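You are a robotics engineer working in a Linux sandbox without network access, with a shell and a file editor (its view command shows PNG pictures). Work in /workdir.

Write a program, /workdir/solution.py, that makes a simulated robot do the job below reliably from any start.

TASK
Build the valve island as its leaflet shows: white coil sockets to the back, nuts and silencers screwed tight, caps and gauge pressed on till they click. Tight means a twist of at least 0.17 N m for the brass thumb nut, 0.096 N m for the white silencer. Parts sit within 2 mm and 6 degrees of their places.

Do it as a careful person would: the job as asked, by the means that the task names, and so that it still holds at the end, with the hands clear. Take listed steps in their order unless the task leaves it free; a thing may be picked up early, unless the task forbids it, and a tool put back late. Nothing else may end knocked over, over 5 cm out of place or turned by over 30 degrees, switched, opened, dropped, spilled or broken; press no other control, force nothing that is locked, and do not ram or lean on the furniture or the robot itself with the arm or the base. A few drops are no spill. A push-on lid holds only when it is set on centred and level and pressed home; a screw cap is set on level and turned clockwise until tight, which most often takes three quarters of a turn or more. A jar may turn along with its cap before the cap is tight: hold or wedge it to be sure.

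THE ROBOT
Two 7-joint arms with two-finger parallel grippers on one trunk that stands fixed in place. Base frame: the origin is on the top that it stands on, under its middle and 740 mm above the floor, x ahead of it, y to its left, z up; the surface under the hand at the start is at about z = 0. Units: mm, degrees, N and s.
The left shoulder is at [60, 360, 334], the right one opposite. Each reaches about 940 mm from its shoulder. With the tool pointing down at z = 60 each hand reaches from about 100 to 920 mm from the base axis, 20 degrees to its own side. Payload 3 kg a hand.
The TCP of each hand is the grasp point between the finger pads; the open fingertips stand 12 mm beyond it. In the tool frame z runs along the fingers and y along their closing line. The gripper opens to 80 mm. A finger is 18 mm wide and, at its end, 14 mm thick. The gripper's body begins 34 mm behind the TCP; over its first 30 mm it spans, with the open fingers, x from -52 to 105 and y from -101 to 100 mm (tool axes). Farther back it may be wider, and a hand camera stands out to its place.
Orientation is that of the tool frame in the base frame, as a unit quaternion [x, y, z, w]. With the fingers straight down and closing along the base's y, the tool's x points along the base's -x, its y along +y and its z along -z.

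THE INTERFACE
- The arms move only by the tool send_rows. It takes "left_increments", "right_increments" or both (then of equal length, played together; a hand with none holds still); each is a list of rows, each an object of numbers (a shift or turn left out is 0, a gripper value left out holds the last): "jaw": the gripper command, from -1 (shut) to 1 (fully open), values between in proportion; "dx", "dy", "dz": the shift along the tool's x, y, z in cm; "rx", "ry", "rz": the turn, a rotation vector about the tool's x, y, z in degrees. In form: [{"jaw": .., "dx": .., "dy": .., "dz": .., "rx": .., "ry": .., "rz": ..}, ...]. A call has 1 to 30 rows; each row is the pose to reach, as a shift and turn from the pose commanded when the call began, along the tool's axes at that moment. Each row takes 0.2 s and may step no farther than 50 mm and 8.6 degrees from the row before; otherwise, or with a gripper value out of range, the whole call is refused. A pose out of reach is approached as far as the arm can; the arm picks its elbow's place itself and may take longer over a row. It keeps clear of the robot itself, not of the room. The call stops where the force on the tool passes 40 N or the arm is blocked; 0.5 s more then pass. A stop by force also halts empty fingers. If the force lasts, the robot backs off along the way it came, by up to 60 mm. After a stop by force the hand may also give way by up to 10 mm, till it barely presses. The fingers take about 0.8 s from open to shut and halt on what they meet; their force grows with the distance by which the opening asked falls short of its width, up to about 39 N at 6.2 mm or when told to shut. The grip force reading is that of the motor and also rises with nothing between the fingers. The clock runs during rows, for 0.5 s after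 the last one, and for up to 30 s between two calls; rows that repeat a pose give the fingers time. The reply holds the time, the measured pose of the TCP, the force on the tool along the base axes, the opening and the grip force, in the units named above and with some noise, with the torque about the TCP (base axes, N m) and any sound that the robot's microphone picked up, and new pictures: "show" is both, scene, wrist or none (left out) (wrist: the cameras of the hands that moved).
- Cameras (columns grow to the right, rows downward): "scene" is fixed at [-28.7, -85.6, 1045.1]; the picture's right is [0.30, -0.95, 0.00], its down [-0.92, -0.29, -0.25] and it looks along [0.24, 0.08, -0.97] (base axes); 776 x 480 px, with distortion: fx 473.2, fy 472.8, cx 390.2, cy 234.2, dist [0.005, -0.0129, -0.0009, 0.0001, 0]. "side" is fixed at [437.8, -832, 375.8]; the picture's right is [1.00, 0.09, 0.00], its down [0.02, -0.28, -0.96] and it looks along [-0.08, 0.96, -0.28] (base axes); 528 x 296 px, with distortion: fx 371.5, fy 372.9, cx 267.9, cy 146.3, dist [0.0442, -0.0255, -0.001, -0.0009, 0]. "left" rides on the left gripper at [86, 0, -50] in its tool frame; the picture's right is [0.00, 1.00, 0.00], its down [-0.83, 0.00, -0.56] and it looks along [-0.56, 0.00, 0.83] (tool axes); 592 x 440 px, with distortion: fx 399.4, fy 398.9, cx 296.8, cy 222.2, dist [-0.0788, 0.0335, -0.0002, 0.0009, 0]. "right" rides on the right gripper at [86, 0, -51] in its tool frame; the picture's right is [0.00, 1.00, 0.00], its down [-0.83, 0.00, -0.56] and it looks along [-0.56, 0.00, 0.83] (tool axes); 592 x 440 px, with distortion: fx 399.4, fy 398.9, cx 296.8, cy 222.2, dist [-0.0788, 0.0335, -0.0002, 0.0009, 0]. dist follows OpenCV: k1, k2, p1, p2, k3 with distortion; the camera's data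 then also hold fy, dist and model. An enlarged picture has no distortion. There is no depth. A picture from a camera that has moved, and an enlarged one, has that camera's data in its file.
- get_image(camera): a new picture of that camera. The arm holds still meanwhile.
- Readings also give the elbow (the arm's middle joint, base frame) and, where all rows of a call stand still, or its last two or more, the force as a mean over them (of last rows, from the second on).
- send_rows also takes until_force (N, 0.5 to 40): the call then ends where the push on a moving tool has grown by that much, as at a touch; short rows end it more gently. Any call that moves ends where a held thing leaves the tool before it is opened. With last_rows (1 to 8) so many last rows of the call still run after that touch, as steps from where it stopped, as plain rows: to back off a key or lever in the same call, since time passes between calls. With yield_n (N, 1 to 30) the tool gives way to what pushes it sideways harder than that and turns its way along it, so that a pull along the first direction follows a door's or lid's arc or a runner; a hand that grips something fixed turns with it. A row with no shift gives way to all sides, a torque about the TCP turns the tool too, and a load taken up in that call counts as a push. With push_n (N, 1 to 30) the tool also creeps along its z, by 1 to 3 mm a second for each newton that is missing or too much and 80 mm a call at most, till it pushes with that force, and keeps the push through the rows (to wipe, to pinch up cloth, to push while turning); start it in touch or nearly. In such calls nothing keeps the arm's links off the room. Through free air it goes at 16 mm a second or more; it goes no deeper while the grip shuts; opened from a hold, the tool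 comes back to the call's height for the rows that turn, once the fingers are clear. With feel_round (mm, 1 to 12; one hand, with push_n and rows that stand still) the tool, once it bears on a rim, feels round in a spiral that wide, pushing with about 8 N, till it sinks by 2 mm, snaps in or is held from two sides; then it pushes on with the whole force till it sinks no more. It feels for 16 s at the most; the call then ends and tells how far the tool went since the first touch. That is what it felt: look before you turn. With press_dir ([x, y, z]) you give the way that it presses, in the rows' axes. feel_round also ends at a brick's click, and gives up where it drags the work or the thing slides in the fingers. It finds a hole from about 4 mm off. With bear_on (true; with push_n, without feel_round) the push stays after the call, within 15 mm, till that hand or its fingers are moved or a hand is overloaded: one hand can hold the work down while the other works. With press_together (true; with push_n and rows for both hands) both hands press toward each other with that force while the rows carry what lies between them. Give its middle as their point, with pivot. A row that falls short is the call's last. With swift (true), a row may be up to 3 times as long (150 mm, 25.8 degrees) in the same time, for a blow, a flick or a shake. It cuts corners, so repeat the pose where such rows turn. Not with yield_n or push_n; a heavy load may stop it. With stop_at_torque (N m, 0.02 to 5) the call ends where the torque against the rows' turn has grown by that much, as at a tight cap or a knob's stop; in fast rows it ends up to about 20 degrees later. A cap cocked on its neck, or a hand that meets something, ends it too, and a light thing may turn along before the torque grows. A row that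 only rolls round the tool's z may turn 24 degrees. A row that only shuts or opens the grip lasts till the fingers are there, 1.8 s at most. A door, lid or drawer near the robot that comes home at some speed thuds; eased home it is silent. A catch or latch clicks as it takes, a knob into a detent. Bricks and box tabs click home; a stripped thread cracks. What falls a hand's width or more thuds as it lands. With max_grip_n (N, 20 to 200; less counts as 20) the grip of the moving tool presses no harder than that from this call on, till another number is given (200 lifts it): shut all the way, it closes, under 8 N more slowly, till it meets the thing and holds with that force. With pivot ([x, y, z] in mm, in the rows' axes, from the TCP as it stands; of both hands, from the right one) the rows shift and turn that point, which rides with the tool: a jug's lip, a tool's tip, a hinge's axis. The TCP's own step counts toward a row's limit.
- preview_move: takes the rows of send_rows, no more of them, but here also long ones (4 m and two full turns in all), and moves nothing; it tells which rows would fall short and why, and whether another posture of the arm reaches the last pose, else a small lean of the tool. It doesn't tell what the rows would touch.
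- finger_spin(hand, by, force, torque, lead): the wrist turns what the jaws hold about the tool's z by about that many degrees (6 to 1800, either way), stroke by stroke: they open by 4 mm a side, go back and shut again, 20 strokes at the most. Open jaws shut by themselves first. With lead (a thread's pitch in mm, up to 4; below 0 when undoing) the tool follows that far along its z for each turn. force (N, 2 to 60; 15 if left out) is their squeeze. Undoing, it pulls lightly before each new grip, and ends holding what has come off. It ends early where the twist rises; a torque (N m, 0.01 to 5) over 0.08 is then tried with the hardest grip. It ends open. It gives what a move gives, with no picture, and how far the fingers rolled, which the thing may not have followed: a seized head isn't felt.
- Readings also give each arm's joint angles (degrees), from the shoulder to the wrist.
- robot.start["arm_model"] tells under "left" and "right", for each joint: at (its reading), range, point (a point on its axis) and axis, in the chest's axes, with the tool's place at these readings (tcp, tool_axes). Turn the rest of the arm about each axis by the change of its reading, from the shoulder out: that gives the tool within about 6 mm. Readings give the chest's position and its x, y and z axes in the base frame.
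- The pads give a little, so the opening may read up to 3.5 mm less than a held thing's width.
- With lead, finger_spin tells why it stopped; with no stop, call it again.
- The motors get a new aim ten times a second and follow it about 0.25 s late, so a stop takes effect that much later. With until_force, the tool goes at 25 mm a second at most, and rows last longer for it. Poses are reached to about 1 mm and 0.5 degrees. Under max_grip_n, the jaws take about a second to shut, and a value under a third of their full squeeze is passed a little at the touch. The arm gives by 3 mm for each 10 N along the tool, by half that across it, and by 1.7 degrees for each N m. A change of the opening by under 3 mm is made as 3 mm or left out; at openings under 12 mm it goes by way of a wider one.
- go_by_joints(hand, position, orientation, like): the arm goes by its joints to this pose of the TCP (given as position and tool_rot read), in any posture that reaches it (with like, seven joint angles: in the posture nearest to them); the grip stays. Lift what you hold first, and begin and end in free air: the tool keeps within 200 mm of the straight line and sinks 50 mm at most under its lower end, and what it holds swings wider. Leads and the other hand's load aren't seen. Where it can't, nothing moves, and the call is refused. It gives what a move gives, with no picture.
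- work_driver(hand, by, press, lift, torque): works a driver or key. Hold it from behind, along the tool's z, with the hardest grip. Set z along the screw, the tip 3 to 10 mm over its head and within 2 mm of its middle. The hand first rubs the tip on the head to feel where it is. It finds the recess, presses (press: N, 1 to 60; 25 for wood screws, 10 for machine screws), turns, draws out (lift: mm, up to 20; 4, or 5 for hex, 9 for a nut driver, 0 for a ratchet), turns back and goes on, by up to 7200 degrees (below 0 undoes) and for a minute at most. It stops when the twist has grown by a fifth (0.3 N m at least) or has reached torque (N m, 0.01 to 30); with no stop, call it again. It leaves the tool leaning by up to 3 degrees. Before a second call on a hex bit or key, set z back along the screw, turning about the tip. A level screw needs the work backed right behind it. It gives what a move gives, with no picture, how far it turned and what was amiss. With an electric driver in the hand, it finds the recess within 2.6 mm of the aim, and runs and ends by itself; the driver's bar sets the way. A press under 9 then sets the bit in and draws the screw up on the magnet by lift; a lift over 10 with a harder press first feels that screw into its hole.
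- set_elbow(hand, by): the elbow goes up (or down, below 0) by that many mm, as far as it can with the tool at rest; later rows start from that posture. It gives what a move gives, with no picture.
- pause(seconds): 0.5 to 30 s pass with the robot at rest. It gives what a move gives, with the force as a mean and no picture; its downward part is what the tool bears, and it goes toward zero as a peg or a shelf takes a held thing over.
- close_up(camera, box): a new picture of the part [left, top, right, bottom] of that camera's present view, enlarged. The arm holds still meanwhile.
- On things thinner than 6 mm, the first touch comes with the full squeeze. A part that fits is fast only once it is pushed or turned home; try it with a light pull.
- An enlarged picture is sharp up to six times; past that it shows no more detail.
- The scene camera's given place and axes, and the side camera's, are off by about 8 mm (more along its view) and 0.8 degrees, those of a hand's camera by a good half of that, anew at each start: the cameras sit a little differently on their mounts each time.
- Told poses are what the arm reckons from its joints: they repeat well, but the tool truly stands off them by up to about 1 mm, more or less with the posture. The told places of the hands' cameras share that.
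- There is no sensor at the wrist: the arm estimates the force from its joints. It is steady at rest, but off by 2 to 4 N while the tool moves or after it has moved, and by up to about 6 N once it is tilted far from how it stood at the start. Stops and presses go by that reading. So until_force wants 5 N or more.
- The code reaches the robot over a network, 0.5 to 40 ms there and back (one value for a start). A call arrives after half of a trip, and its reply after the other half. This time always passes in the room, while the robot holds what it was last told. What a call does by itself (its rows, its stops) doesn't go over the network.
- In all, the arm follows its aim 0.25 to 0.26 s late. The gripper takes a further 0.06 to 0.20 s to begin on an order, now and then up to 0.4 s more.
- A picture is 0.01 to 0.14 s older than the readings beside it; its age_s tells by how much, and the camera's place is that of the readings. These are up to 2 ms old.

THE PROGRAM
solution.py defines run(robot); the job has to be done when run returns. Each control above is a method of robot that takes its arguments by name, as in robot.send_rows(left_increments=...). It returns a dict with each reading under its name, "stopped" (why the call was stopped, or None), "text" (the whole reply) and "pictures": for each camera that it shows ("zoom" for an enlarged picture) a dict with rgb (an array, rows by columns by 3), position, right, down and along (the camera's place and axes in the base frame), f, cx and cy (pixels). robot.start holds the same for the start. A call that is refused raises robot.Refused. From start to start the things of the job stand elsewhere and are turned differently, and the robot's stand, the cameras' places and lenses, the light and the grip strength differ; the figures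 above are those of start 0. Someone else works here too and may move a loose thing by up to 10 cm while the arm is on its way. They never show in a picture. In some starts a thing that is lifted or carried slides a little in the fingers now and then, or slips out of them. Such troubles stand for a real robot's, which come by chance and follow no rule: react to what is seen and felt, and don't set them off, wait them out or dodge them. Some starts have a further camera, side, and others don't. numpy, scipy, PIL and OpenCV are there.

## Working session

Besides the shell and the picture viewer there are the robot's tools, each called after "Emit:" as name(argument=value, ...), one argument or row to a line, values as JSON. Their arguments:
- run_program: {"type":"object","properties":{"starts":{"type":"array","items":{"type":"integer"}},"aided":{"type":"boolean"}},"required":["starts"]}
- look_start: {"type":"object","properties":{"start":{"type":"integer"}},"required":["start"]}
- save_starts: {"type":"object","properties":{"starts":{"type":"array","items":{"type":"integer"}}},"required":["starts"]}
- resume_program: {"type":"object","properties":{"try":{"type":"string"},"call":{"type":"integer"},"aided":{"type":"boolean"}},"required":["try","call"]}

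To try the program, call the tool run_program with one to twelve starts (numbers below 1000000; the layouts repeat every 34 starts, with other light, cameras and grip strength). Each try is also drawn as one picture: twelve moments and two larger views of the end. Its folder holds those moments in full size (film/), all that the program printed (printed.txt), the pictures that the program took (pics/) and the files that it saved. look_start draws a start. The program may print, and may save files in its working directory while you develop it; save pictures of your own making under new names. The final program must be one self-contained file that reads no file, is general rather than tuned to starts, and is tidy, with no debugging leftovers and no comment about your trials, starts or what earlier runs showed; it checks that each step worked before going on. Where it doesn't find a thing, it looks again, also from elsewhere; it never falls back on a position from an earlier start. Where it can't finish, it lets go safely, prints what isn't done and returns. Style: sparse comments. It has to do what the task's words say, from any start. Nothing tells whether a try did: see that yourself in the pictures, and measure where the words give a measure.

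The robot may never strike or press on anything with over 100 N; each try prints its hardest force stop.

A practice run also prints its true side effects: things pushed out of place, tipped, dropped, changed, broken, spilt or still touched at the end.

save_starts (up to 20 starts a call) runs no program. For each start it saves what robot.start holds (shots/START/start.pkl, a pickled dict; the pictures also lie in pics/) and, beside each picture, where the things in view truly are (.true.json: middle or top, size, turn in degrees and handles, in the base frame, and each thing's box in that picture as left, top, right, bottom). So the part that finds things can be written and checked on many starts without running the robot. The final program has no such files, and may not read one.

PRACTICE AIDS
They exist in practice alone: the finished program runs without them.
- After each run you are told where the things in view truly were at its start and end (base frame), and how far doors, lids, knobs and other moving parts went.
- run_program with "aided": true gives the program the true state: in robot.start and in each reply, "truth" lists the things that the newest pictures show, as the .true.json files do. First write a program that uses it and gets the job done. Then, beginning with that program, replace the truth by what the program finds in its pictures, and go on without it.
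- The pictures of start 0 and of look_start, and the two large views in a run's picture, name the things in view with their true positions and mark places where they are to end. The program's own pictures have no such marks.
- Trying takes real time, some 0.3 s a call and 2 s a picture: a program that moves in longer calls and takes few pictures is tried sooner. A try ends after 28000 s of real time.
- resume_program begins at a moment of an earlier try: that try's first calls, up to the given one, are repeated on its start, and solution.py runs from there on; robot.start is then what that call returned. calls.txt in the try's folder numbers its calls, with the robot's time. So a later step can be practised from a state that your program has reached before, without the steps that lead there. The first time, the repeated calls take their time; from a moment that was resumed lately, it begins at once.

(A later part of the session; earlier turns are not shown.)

```bash
cd /workdir; wc -l src/*.py; ls runs | tail -30
```

```text
    89 src/p0_head.py
   138 src/p1_kin.py
   123 src/p2_shapes.py
   106 src/p3_parts.py
   307 src/p4_vision.py
   239 src/p5_find.py
   109 src/p6_rig.py
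   180 src/p7_room.py
   206 src/p8_survey.py
   263 src/p9_finder.py
   325 src/pa_plan.py
   238 src/pb_work.py
   101 src/pc_job.py
  2424 total
003_start10
004_start10
005_start10
005_start22
005_start44
005_start5
006_start0
006_start12
006_start16
006_start25
006_start3
006_start4
006_start7
006_start9
007_start1
007_start17
007_start18
007_start2
007_start20
007_start6
008_start1
008_start21
008_start27
```

```bash
cd /workdir; cat src/p0_head.py src/p6_rig.py
```

```text
"""Builds the valve island: seals, valves, bar, nuts, coils, caps, silencers, gauge."""
import copy
import itertools

import cv2
import numpy as np
from scipy.optimize import least_squares
from scipy.spatial import ConvexHull, cKDTree
from scipy.spatial.transform import Rotation

cv2.setNumThreads(1)
HANDS = ("left", "right")
UP = np.array([0.0, 0.0, 1.0])


class Trouble(Exception):
    """A step did not work; the caller may try another way."""


# ---------------------------------------------------------------- poses

def pose(xyz=(0, 0, 0), rot=None):
    T = np.eye(4)
    T[:3, 3] = xyz
    if rot is not None:
        T[:3, :3] = rot
    return T


def shift(x=0.0, y=0.0, z=0.0):
    return pose((x, y, z))


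def turn(axis, degrees):
    return pose(rot=Rotation.from_euler(axis, degrees, degrees=True).as_matrix())


def twist(v):
    """Pose from a shift (mm) and a rotation vector (degrees)."""
    return pose(v[:3], Rotation.from_rotvec(np.radians(v[3:6])).as_matrix())


def untwist(T):
    return np.r_[T[:3, 3], np.degrees(Rotation.from_matrix(T[:3, :3]).as_rotvec())]


def inv(T):
    return pose(-T[:3, :3].T @ T[:3, 3], T[:3, :3].T)


def apply(T, points):
    return np.asarray(points, float) @ T[:3, :3].T + T[:3, 3]


def unit(v):
    return v / np.sqrt((v * v).sum(-1, keepdims=True) + 1e-18)


def wrap(degrees, period=360.0):
    return (degrees + period / 2) % period - period / 2


def yaw_of(T):
    return np.degrees(np.arctan2(T[1, 0], T[0, 0]))


def tilt_of(T):
    return np.degrees(np.arccos(np.clip(T[2, 2], -1, 1)))


def line_yaw(line):
    """The yaw of a tool that closes along this level line."""
    return np.degrees(np.arctan2(-line[0], line[1]))


def alike(A, B, mm, degrees):
    change = untwist(inv(A) @ B)
    return np.linalg.norm(change[:3]) < mm and np.linalg.norm(change[3:]) < degrees


def heading_of(T):
    return np.degrees(np.arctan2(T[1, 2], T[0, 2]))


def other(hand):
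    return "left" if hand == "right" else "right"


DOWN = turn("y", 180)


# ---------------------------------------------------------------- the robot

ROW_KEYS = ("dx", "dy", "dz", "rx", "ry", "rz")


class Rig:
    """The robot's readings, and its moves in terms of base-frame poses."""

    def __init__(self, robot):
        self.robot, self.state = robot, dict(robot.start)
        chest = pose(self.state["chest position"], np.array(self.state["chest axes"]).T)
        self.arms = {h: Arm(self.state["arm_model"][h], chest) for h in HANDS}
        self.cameras = {h: Camera(self.arms[h]) for h in HANDS}
        self.lenses = {h: View(self.state["pictures"][h], self.cameras[h]) for h in HANDS}
        self.pairs = {h: [(self.told(h), self.lenses[h].told)] for h in HANDS}
        for hand in HANDS:
            self.learn_mount(hand)
        self.sounds = []

    def call(self, control, **arguments):
        try:
            reply = getattr(self.robot, control)(**arguments)
        except self.robot.Refused as refusal:
            raise Trouble(f"{control} was refused: {refusal}")
        self.state.update(reply)
        if reply.get("heard"):
            self.sounds.append(str(reply["heard"]))
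        return reply

    def told(self, hand):
        return pose(self.state[hand + "_position"], Rotation.from_quat(self.state[hand + "_tool_rot"]).as_matrix())

    def tool(self, hand):
        return self.arms[hand].bias(self.joints(hand)) @ self.told(hand)

    def learn_mount(self, hand):
        pairs, camera = self.pairs[hand], self.cameras[hand]
        first = inv(pairs[0][0]) @ pairs[0][1]

        def misses(x):
            return np.r_[0.1 * x[6:], np.ravel([untwist(inv(shift(*x[6:]) @ tool @ first @ twist(x)) @ eye)
                                                for tool, eye in pairs])]

        x = least_squares(misses, np.zeros(9)).x
        camera.mount, camera.offset = first @ twist(x), x[6:]

    def joints(self, hand):
        return np.array(self.state[hand + "_joint angles"], float)

    def opening(self, hand):
        return float(self.state[hand + "_opening"])

    def rows(self, hand, goals, step, spin=8.0):
        """Rows that lead in straight lines through the goals."""
        back, last, out = inv(self.tool(hand)), np.zeros(6), []
        for goal in goals:
            move = untwist(back @ goal)
            change = move - last
            count = int(np.ceil(max(np.linalg.norm(change[:3]) / step, np.linalg.norm(change[3:]) / spin, 0.1)))
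            out += [last + change * (k + 1) / count for k in range(count)]
            last = move
        if len(out) > 30:
            return self.rows(hand, goals, 1.2 * step, min(1.2 * spin, 24.0))
        return [dict(zip(ROW_KEYS, (move * (0.1, 0.1, 0.1, 1, 1, 1)).tolist())) for move in out]

    def can_glide(self, hand, *goals):
        reply = self.robot.preview_move(**{hand + "_increments": self.rows(hand, goals, 20)})
        return not reply.get(hand + " hand would fall short")

    def glide(self, hand, *goals, step=20.0, **options):
        return self.call("send_rows", **{hand + "_increments": self.rows(hand, goals, step)}, **options)

    def jaws(self, hand, width):
        self.call("send_rows", **{hand + "_increments": [{"jaw": float(np.clip(width / 40 - 1, -1, 1))}]})

    def swing(self, hand, T, q):
        T = inv(self.arms[hand].bias(q)) @ T
        return self.call("go_by_joints", hand=hand, position=T[:3, 3].tolist(), like=q.tolist(),
                         orientation=Rotation.from_matrix(T[:3, :3]).as_quat().tolist())

    def bulk(self, joints, hand=None):
        """The robot as one posed shape, without the wrist of that hand."""
        balls = [MAST_BALLS]
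        for side, arm in self.arms.items():
            links = np.c_[arm.balls(joints[side])[0], arm.radii]
            balls += [links[arm.link_of < 5] if side == hand else links, arm.foot]
        balls = np.vstack(balls)
        return Balls(balls[:, :3], balls[:, 3]), np.eye(4)

    def screens(self, hand, T, opening, joints):
        """What of the robot can block this hand's camera."""
        fingers = [(SHAPES["finger"], T @ turn("z", a) @ shift(y=opening / 2)) for a in (0, 180)]
        return [self.bulk(joints, hand)] + fingers

    def look(self, hand):
        picture = self.call("get_image", camera=hand)["pictures"][hand]
        joints = {h: self.joints(h) for h in HANDS}
        screens = self.screens(hand, self.tool(hand), self.opening(hand), joints)
        view = View(picture, self.cameras[hand], joints[hand], screens)
        self.pairs[hand].append((self.told(hand), view.told))
        return view

    def gaze(self, hand, target, yaw, distance, slant):
        """The tool pose from which the camera sees target at that distance, slant degrees off the vertical."""
        R = turn("z", yaw) @ DOWN @ turn("y", 34 - slant)
        camera = R @ self.cameras[hand].mount
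        return shift(*(target - distance * camera[:3, 2] - camera[:3, 3])) @ R
```

```bash
cd /workdir; cat src/p9_finder.py src/p8_survey.py
```

```text
# ---------------------------------------------------------------- keeping track of the parts

class Finder:
    def __init__(self, survey):
        self.survey, self.room, self.rig = survey, survey.room, survey.rig
        self.lost, self.before = [], None

    def on_bench(self, points):
        local = apply(inv(self.room.island), points)
        clear = (points[:, 0] > -110) & (local[:, 1] < WALL) & (abs(local[:, 0]) < 600)
        for x, y, radius in [(0, 0, 50)] + [(*arm.shoulder[:2], 92) for arm in self.rig.arms.values()]:
            clear &= np.hypot(np.maximum(points[:, 0] - x, 0), points[:, 1] - y) > radius
        return clear

    def missing(self, name):
        held = [load[0] for load in self.room.loads.values() if load]
        return KINDS[name].count - sum(t.name == name for t in self.room.things + held)

    def supports(self, name, fallen):
        """The levels that a part may lie on, each with the thing that gives it."""
        room = self.room
        out = [(room.table, None)]
        if name in ("seal", "bar"):
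            out = [(room.table + RAILS, None)] + out * fallen
        if fallen and name != "holder":
            for support, height in (("manifold", 0), ("rack", 5), ("holder", 15)):
                out += [(t.T[2, 3] + height, t) for t in room.named(support)]
        return out

    def spot(self, views, name, fallen=False, near=None, radius=1e4):
        """What may be further parts of that name in these views, the best first."""
        room, found = self.room, []
        known = [t for t in room.things if t.name != "strangers" and not (t.name == "rack" and name == "bar")]
        for level, support in self.supports(name, fallen):
            def where(points):
                keep = self.on_bench(points)
                if near is not None:
                    keep &= np.linalg.norm((points - near)[:, :2], axis=1) < radius
                if support:
                    keep &= support.shape.depth(apply(inv(support.T), points * (1, 1, 0) + (level - 2) * UP)) < 10
                return keep

            if KINDS[name].patches:
                found += candidates(views, name, known, level, where, fallen, max(1, self.missing(name)))
            else:
                found += find_drilled(views, name, known, level, where)
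        for holder in room.named("holder") if name in IN_HOLDER else ():
            for x in (-60.3, 0, 60.3):
                there = Thing(name, holder.T @ shift(x, 0, 15) @ IN_HOLDER[name])
                found.append(self.refit(views, there, (1, 1, 0.5 if name == "silencer" else 4, 0.01, 0.01, 30)))
        found = [t for t in found if not any(overlap(t, k) for k in room.named(name))]
        return sorted(found, key=lambda t: -t.score)

    def refit(self, views, thing, free=ON_TABLE, slack=2.0, aside=None):
        """The thing as the best of these views have it, if it is within about slack of where it was."""
        others, best = posed(self.room.others(thing, aside)), Thing(thing.name, thing.T, 0.0)
        top = thing.centre + UP * (apply(thing.T, thing.shape.corners)[:, 2].max() - thing.centre[2])
        views = best_views(views, top, others)
        spins = (0, 20, 40) if thing.name == "silencer" and tilt_of(thing.T) < 30 else (0,)
        for spin in spins if views else ():
            scale = max(1.0, views[0].focal[0] / np.linalg.norm(views[0].eye - top))
            T = fit(views, thing.shape, thing.T @ turn("z", spin), others, free,
                    spreads=np.geomspace(slack * scale, 1, 5))
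            best = max(best, Thing(thing.name, T, rate(views, thing.shape, T, others)), key=lambda t: t.score)
        return best

    def accept(self, thing):
        room = self.room
        room.replace([], [thing])
        if thing.name == "bar" and abs(thing.T[2, 3] - room.table - RAILS) < 1:
            back = thing.T @ turn("z", 0 if thing.T[:3, 1] @ room.island[:3, 1] > 0 else 180)
            room.replace(room.named("rack"), [Thing("rack", back @ shift(0, -72, -RAILS))])

    def convincing(self, thing):
        return thing.score > (0.5 if "black" in KINDS[thing.name].patches else LIKELY)

    def take_stock(self):
        room, views = self.room, self.survey.views
        room.replace(room.named("leaflet"), [find_leaflet(views, room.island, (-380, -100)),
                                             find_leaflet(views, room.island, (440, 520))])
        doubts = {}
        for name in KINDS:
            for thing in self.spot(views, name):
                if self.missing(name) and not any(overlap(thing, t) for t in room.named(name)):
                    if self.convincing(thing):
                        self.accept(thing)
                    else:
                        doubts.setdefault(name, thing.centre)
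        for name in KINDS:
            while self.missing(name) and self.search(name, doubts.pop(name, None), fallen=False):
                pass
        room.replace([], find_strangers(views, room.island, room.things))
        self.before = self.survey.overview(), posed(room.things)

    def close_look(self, point, earlier=()):
        """A near view of that point, from a hand that has an easy way to it and from another side than earlier."""
        room, rig, options = self.room, self.rig, []
        for hand, yaw, slant in itertools.product(HANDS, range(0, 360, 30), (10, 30)):
            T = rig.gaze(hand, point, yaw, 240, slant)
            q, cost = room.postures(hand, T, 10)
            eye = (T @ rig.cameras[hand].mount)[:3, 3]
            if len(q) and min(room.hand_gaps(T, 80)) > 20:
                blocked = any(t.shape.hides(apply(inv(t.T), [point + 15 * UP]), apply(inv(t.T), eye))[0]
                              for t in room.things if np.linalg.norm(t.centre - point) > 10)
                again = any(unit(view.eye - point) @ unit(eye - point) > 0.8 for view in earlier)
                way = np.abs(q[0] - rig.joints(hand)).max() / 40
                options.append((cost[0] + 10 * blocked + 10 * again + way, hand, T, q[0]))
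        for _, hand, T, q in sorted(options, key=lambda o: o[0])[:4]:
            try:
                return self.survey.look_from(hand, q, T)
            except Trouble:
                continue
        return None

    def changes(self):
        """Places where the scene camera shows a change since the stocktaking that no known move explains."""
        (old, then), new, now = self.before, self.survey.overview(), posed(self.room.things)
        change = np.log(new.smooth + 8) - np.log(old.smooth + 8)
        change = np.linalg.norm(change - np.median(change, axis=(0, 1)), axis=2) > 0.3
        rows, cols = np.nonzero(cv2.morphologyEx(np.uint8(change), cv2.MORPH_OPEN, np.ones((3, 3))))
        pixels, out = np.c_[cols, rows], []
        moved = [apply(T, shape.cloud) for first, second in ((then, now), (now, then)) for shape, T in first
                 if not any(s is shape and alike(T, S, 4, 180) for s, S in second)]
        if len(pixels):
            points = new.on_level(pixels, self.room.table + 12)
            apart = cKDTree(new.project(np.vstack(moved + [[0, 0, 0]]))).query(pixels)[0]
            keep = self.on_bench(points) & (apart > 4) & ~new.hidden(points)
            points = points[keep]
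            while len(points) > 5 and len(out) < 4:
                out.append(points[np.argmax(cKDTree(points).query_ball_point(points, 15, return_length=True))])
                points = points[np.linalg.norm(points - out[-1], axis=1) > 80]
        return out

    def leads(self, name, near, fallen):
        """Places where a part of that name may be: near, then where something has changed, then by wide views."""
        spots, views = self.survey.spots, []
        wanted = np.ones(len(spots))
        if near is None:
            for view in self.survey.views:
                wanted[self.survey.visible(view, spots)] *= 0.6
        else:
            yield np.r_[near[:2], self.room.table + 15]
            wanted += 60 * np.exp(-0.5 * (np.linalg.norm(spots - near, axis=1) / 70) ** 2)
        if self.before:
            yield from self.changes()
        for _ in range(8):
            views.append(self.survey.next_view(wanted))
            hints = [t for lying in {False, fallen} for t in self.spot(views[-2:], name, lying) if t.score > 0.33]
            yield from (t.centre for t in sorted(hints, key=lambda t: -t.score)[:2])

    def inspect(self, name, point, fallen):
        """The part of that name that lies near that point; in doubt it is looked at from a second side."""
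        views, radius = [], 110
        for _ in range(2):
            if (view := self.close_look(point, views)) is None:
                break
            views.append(view)
            self.refresh(view, point)
            found = self.spot(views, name, fallen, point, radius)
            if not found or found[0].score < 0.25:
                break
            best = found[0]
            if len(views) > 1 and best.score < SURE and fallen:
                leaning = self.refit(views, best, (5, 5, 5, 10, 10, 10), 3.0)
                best = leaning if leaning.score > best.score + 0.1 else best
            if best.score > 0.68 or (len(views) > 1 and self.convincing(best)):
                return best
            point, radius = best.centre, 45
        return None

    def search(self, name, near=None, fallen=True):
        """Looks about until a further part of that name is found."""
        tried = []
        try:
            for point in self.leads(name, near, fallen):
                if all(np.linalg.norm(point - p) > 20 for p in tried):
                    tried.append(point)
                    if found := self.inspect(name, point, fallen):
                        self.accept(found)
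                        return found
        except Trouble as trouble:
            print(f"Looking for the {name}: {trouble}")
        return None

    def lose(self, thing):
        self.room.replace([thing], [])
        self.lost.append(thing)

    def refresh(self, view, point, but=None):
        """Brings the loose things round that point up to date from a near view; those not there are lost."""
        room = self.room
        for thing in room.others(but):
            if thing.loose and np.linalg.norm(thing.centre - point) < 130 \
                    and Outline(view, thing.shape, thing.T, posed(room.others(thing))).share > 0.7:
                seen = self.refit([view], thing, slack=3.0)
                if self.convincing(seen):
                    thing.T, thing.score = seen.T, seen.score
                elif seen.score < 0.15:
                    self.lose(thing)
        room.update()

    def confirm(self, view, part):
        """Makes sure from a near view that the part and its neighbours are where they are thought to be."""
        seen = self.refit([view], part, slack=3.0)
        if self.convincing(seen) or (seen.score > 0.33 and alike(seen.T, part.T, 2.5, 5)):
            part.T, part.score = seen.T, seen.score
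        else:
            self.lose(part)
        self.refresh(view, part.centre, part)
        if self.lost:
            raise Trouble(f"the {self.lost[0].name} is not where it was")

    def find_lost(self):
        while self.lost:
            self.lost.sort(key=lambda t: t.name != "holder")
            thing = self.lost.pop(0)
            if self.missing(thing.name):
                self.search(thing.name, thing.centre)

    def in_hand(self, view, part, held, hold):
        """The pose of the load in the tool's axes as this view has it, and how well that is borne out."""
        shape, T, others = part.shape, view.tool @ held, posed(self.room.things)
        axes = turn("z", line_yaw(view.tool[:3, 1]))[:3, :3]
        spin = 4 if hold[1] is None and KINDS[part.name].period != ROUND else 0.3
        grip = pose(apply(T, hold[0]), axes)

        def settle(start, free, spin):
            found = fit([view], shape, start, others, (*free, spin), axes, (5, 4, 3, 2, 1.5, 1), pivot=hold[0])
            return rate([view], shape, found, others), found

        score, best = settle(T, (0.5, 0.3, 0.3, 0.3, 0.8), spin)
        margin = 0.06
        for pitch in (0, -7, 7, -16, 16):
            start = grip @ turn("y", pitch) @ inv(grip) @ T
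            _, start = best_slide(view, shape, start, np.arange(-10, 7, 0.4)[:, None] * UP, 0.5, others)
            slid = settle(start, (2, 0.3, 2, 1.5, 3), max(spin, 1.5))
            if slid[0] > max(score + margin, 0.5):
                (score, best), margin = slid, 0.02
            if score > 0.7:
                break
        return (inv(view.tool) @ best if score > 0.3 else held), score

    def drift(self, view, berth, load=()):
        """What takes the berth from where it is thought to be to where this view has it."""
        base = berth.base
        group = [t for t in self.room.things if t.fitted and base.name == "manifold"]
        others = posed(self.room.others(base, *group)) + list(load)
        free = (1, 1, 0.25, 0.03, 0.03, 0.25) if base.name == "manifold" else (3, 3, 0.25, 0.03, 0.03, 2)
        T = fit([view], base.shape, base.T, others, free, spreads=(4, 3, 2, 1.5, 1), riders=posed(group))
        return T @ inv(base.T)

    def at_berth(self, view, part, berth):
        """The part that was set on the berth, as this view has it."""
        drift = self.drift(view, berth, [(part.shape, part.T)])
        home, spin = drift @ part.T, 0.01 if KINDS[part.name].period == ROUND and part.name != "silencer" else 5
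        _, high = best_slide(view, part.shape, home, np.arange(0, berth.entry + 1, 0.4)[:, None] * UP, 0.5,
                             posed(self.room.others(part)))
        seen, raised = (self.refit([view], Thing(part.name, T), (0.5, 0.5, 2, 2, 2, spin), aside=part)
                        for T in (home, high))
        seen = raised if raised.score > seen.score + 0.1 else seen
        return Thing(part.name, inv(drift) @ seen.T, seen.score)


# ---------------------------------------------------------------- looking about

def calibrate(sightings, island):
    """The island's pose, the hand cameras' true mounts and the joint errors, from views of the manifold."""
    cameras, data = list(dict.fromkeys(view.camera for view, _ in sightings)), []
    for view, T in sightings:
        view.locate(view.told)
        o = Outline(view, SHAPES["manifold"], T, (), 3.0)
        offset, merit = o.peaks(1.0)
        good = (merit > 0.55) & (abs(offset) < 1.0) & (o.own[:, 2] > -0.1)
        weight = np.sqrt(o.weight[good] / o.weight[good].sum()) * np.linalg.norm(view.eye - T[:3, 3]) / view.focal[0]
        data.append((view, o.own[good], o.normal[good], (o.uv + offset[:, None] * o.normal)[good], weight))
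    prior = np.r_[[30, 30, 1, 0.05, 0.05, 5], np.tile([6, 6, 10] + [0.6] * 3 + [0.07] * 7 + [0.7] * 3, len(cameras))]

    def misses(x):
        for camera, own in zip(cameras, x[6:].reshape(-1, 16)):
            camera.fix, camera.arm.errors = twist(own[:6]), own[6:]
        T, out = island @ twist(x[:6]), []
        for view, own, normal, seen, weight in data:
            view.locate()
            out.append(weight * ((view.project(apply(T, own)) - seen) * normal).sum(1))
        return out

    x = least_squares(lambda x: np.concatenate([0.06 * x / prior, *misses(x)]), np.zeros(len(prior))).x
    return island @ twist(x[:6]), [np.linalg.norm(miss) for miss in misses(x)]


def sight_manifold(view):
    """The manifold's pose as this view has it; the port pattern alone leaves station, row and scale open."""
    spots = []
    for rise in (0, -10, 10, -20, 20, -30, 30):
        spots.append(spot_manifold(view, DECK + rise))
        score, G = max(spots, key=lambda s: s[0])
        if score > 0.62:
            break
    if score < 0.4:
        return None
    shape, ray, found = SHAPES["manifold"], view.eye - G[:3, 3], []
    spreads = max(1.0, view.focal[0] / np.linalg.norm(ray)) * np.array([3, 2, 1.5, 1, 0.7])
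    for u, rise, v in itertools.product((0, -34, 34), (0, -8, 8), (0, -9, 9)):
        T = shift(*(rise * ray / ray[2])) @ G @ shift(u, v)
        T = fit([view], shape, T, free=(9, 9, 9, 1, 1, 5), spreads=spreads)
        found.append((Outline(view, shape, T).agreement(), T))
        if found[-1][0] > 0.8:
            break
    agreement, T = max(found, key=lambda f: f[0])
    return T if agreement > 0.45 else None


class Survey:
    """Finds the island, learns the hand cameras on it, and finds the things round it."""

    def __init__(self, room):
        self.room, self.rig = room, room.rig
        self.views, self.sightings, self.outlooks, self.scene_spot = [], [], None, None

    def set_island(self, T):
        room = self.room
        room.island, room.table = T, T[2, 3] - DECK
        for thing in room.things:
            if thing.name in ("manifold", "fittings"):
                thing.T = T
        room.update()

    def locate_island(self):
        room, rig = self.room, self.rig
        scene = View(rig.state["pictures"]["scene"], Camera())
        T = sight_manifold(scene)
        if T is not None:
            self.scene_spot = scene.on_level(scene.project(T[:3, 3]), DECK)[0]
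        for hand, y in (("left", 300), ("right", -100), ("left", 100), ("left", 520), ("right", -350)):
            if T is None:
                room.reach(hand, rig.gaze(hand, np.array([280, y, 0.0]), 0, 480, 0))
                T = sight_manifold(rig.look(hand))
        if T is None:
            raise Trouble("the manifold was not found")
        T = shift(*T[:2, 3], DECK) @ turn("z", yaw_of(T))
        # Until the leaflets are found, the whole back of the bench counts as taken up by them.
        room.things = [Thing("manifold", T), Thing("fittings", T)]
        room.things += [Thing("leaflet", T @ shift(u, 150, -DECK)) for u in (-220, 200, 620)]
        self.set_island(T)

    def learn_camera(self, hand):
        room, rig = self.room, self.rig

        def posture(yaw, distance, slant):
            T = rig.gaze(hand, room.island[:3, 3], yaw, distance, slant)
            q, cost = room.postures(hand, T, 10)
            if len(q) and cost[0] < 9 and min(room.hand_gaps(T, 80)) > 20:
                return q[0, 6], T
            return None

        shots = []
        for distance, slant, picks in ((200, 34, (0, 0.5, 1)), (250, 0, (0.25, 0.75)), (230, 50, (0.5,))):
            options = [p for yaw in range(0, 360, 15) if (p := posture(yaw, distance, slant))]
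            options.sort(key=lambda p: p[0])
            shots += [options[round(f * (len(options) - 1))] for f in picks if options]
        for _, T in sorted(shots, key=lambda p: p[0]):
            try:
                room.reach(hand, T)
            except Trouble:
                continue
            self.add(rig.look(hand))
        if sum(view.camera is rig.cameras[hand] for view, _ in self.sightings) < 3:
            raise Trouble(f"the {hand} camera could not be set up on the manifold")

    def add(self, view):
        self.views.append(view)
        if view.inside(view.project(self.room.island[:3, 3]), 30) and (T := sight_manifold(view)) is not None:
            self.sightings.append((view, T))

    def settle_cameras(self):
        for hand in HANDS:
            self.rig.learn_mount(hand)
        middle = np.median([T[:3, 3] for _, T in self.sightings], axis=0)
        sightings = [(view, T) for view, T in self.sightings if np.linalg.norm(T[:3, 3] - middle) < 45]
        while True:
            if min(sum(view.camera is c for view, _ in sightings) for c in self.rig.cameras.values()) < 3:
                raise Trouble("the views of the manifold do not agree")
            T, misses = calibrate(sightings, self.room.island)
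            if max(misses) < 1.0:
                break
            sightings.pop(np.argmax(misses))
        self.set_island(T)
        for view in self.views:
            view.locate()
        mat = apply(T, [[u, v, -DECK] for u in range(-380, 380, 10) for v in range(-100, 160, 10)])
        for camera in self.rig.cameras.values():
            seen = []
            for view in self.views:
                if view.camera is camera:
                    uv = view.project(mat)
                    seen += list(view.sample(view.smooth, uv)[self.visible(view, mat)])
                    view.cache.clear()
            camera.mat = np.log(np.median(seen, axis=0) + 8)

    def visible(self, view, points):
        seen = view.inside(view.project(points), 22)
        seen[seen] = ~view.hidden(points[seen], posed(t for t in self.room.things if t.name == "manifold"))
        return seen

    def plan_outlooks(self):
        """Poses from which a hand's camera overlooks a part of the bench, and the spots that each shows."""
        room, rig = self.room, self.rig
        spots = apply(room.island, [[u, v, 15 - DECK] for u in range(-600, 561, 20) for v in range(-340, 341, 20)])
        local = apply(inv(room.island), spots)
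        self.spots = spots[(spots[:, 0] > -60) & ((local[:, 1] < 230) | (abs(abs(local[:, 0]) - 330) < 130))]
        self.outlooks = []
        for hand in HANDS:
            for u in (-430, -220, 0, 220, 400):
                for v, yaw in [(v, yaw) for v in (-190, -40, 120) for yaw in range(0, 360, 45)]:
                    T = rig.gaze(hand, apply(room.island, (u, v, -DECK)), yaw, 440, 5)
                    q, cost = room.postures(hand, T, 15)
                    if len(q) and cost[0] < 7 and min(room.hand_gaps(T, 80)) > 24:
                        view = copy.copy(rig.lenses[hand])
                        view.locate(T @ rig.cameras[hand].mount)
                        view.screens = rig.screens(hand, T, 80, {**room.parking, hand: q[0]})
                        self.outlooks.append((hand, T, q[0], self.visible(view, self.spots)))

    def next_view(self, wanted, hands=HANDS):
        """Takes the picture that shows most of the wanted spots, and wants these less from then on."""
        rig = self.rig
        gains = [(wanted @ shown) * (hand in hands) * (1 - np.abs(q - rig.joints(hand)).max() / 1500)
                 for hand, _, q, shown in self.outlooks]
        for i in np.argsort(gains)[::-1][:6]:
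            hand, T, q, shown = self.outlooks[i]
            try:
                view = self.look_from(hand, q, T)
            except Trouble:
                continue
            wanted[shown] *= 0.2
            return view
        raise Trouble("no place to look from")

    def look_from(self, hand, q, T):
        self.room.park(other(hand))
        self.room.travel(hand, q, T)
        if self.rig.opening(hand) < 75:
            self.rig.jaws(hand, 80)
        return self.rig.look(hand)

    def overview(self):
        """The scene camera's picture with both arms parked, roughly set right on the manifold."""
        for hand in HANDS:
            self.room.park(hand, 1)
        picture = self.rig.call("get_image", camera="scene")["pictures"]["scene"]
        view = View(picture, Camera(), screens=[self.rig.bulk(self.room.parking)])
        if self.scene_spot is not None:
            view.locate(shift(*(self.room.island[:3, 3] - self.scene_spot)[:2]) @ view.frame)
        return view

    def explore(self):
        self.locate_island()
        self.plan_outlooks()
        wanted = np.ones(len(self.spots))
        for hand, side in zip(HANDS, (1, -1)):
            self.learn_camera(hand)
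            mine = wanted * (side * self.spots[:, 1] > -60)
            for _ in range(5):
                if max(mine @ shown for h, _, _, shown in self.outlooks if h == hand) < 60:
                    break
                self.add(self.next_view(mine, [hand]))
                wanted[self.visible(self.views[-1], self.spots)] *= 0.2
        self.settle_cameras()
```

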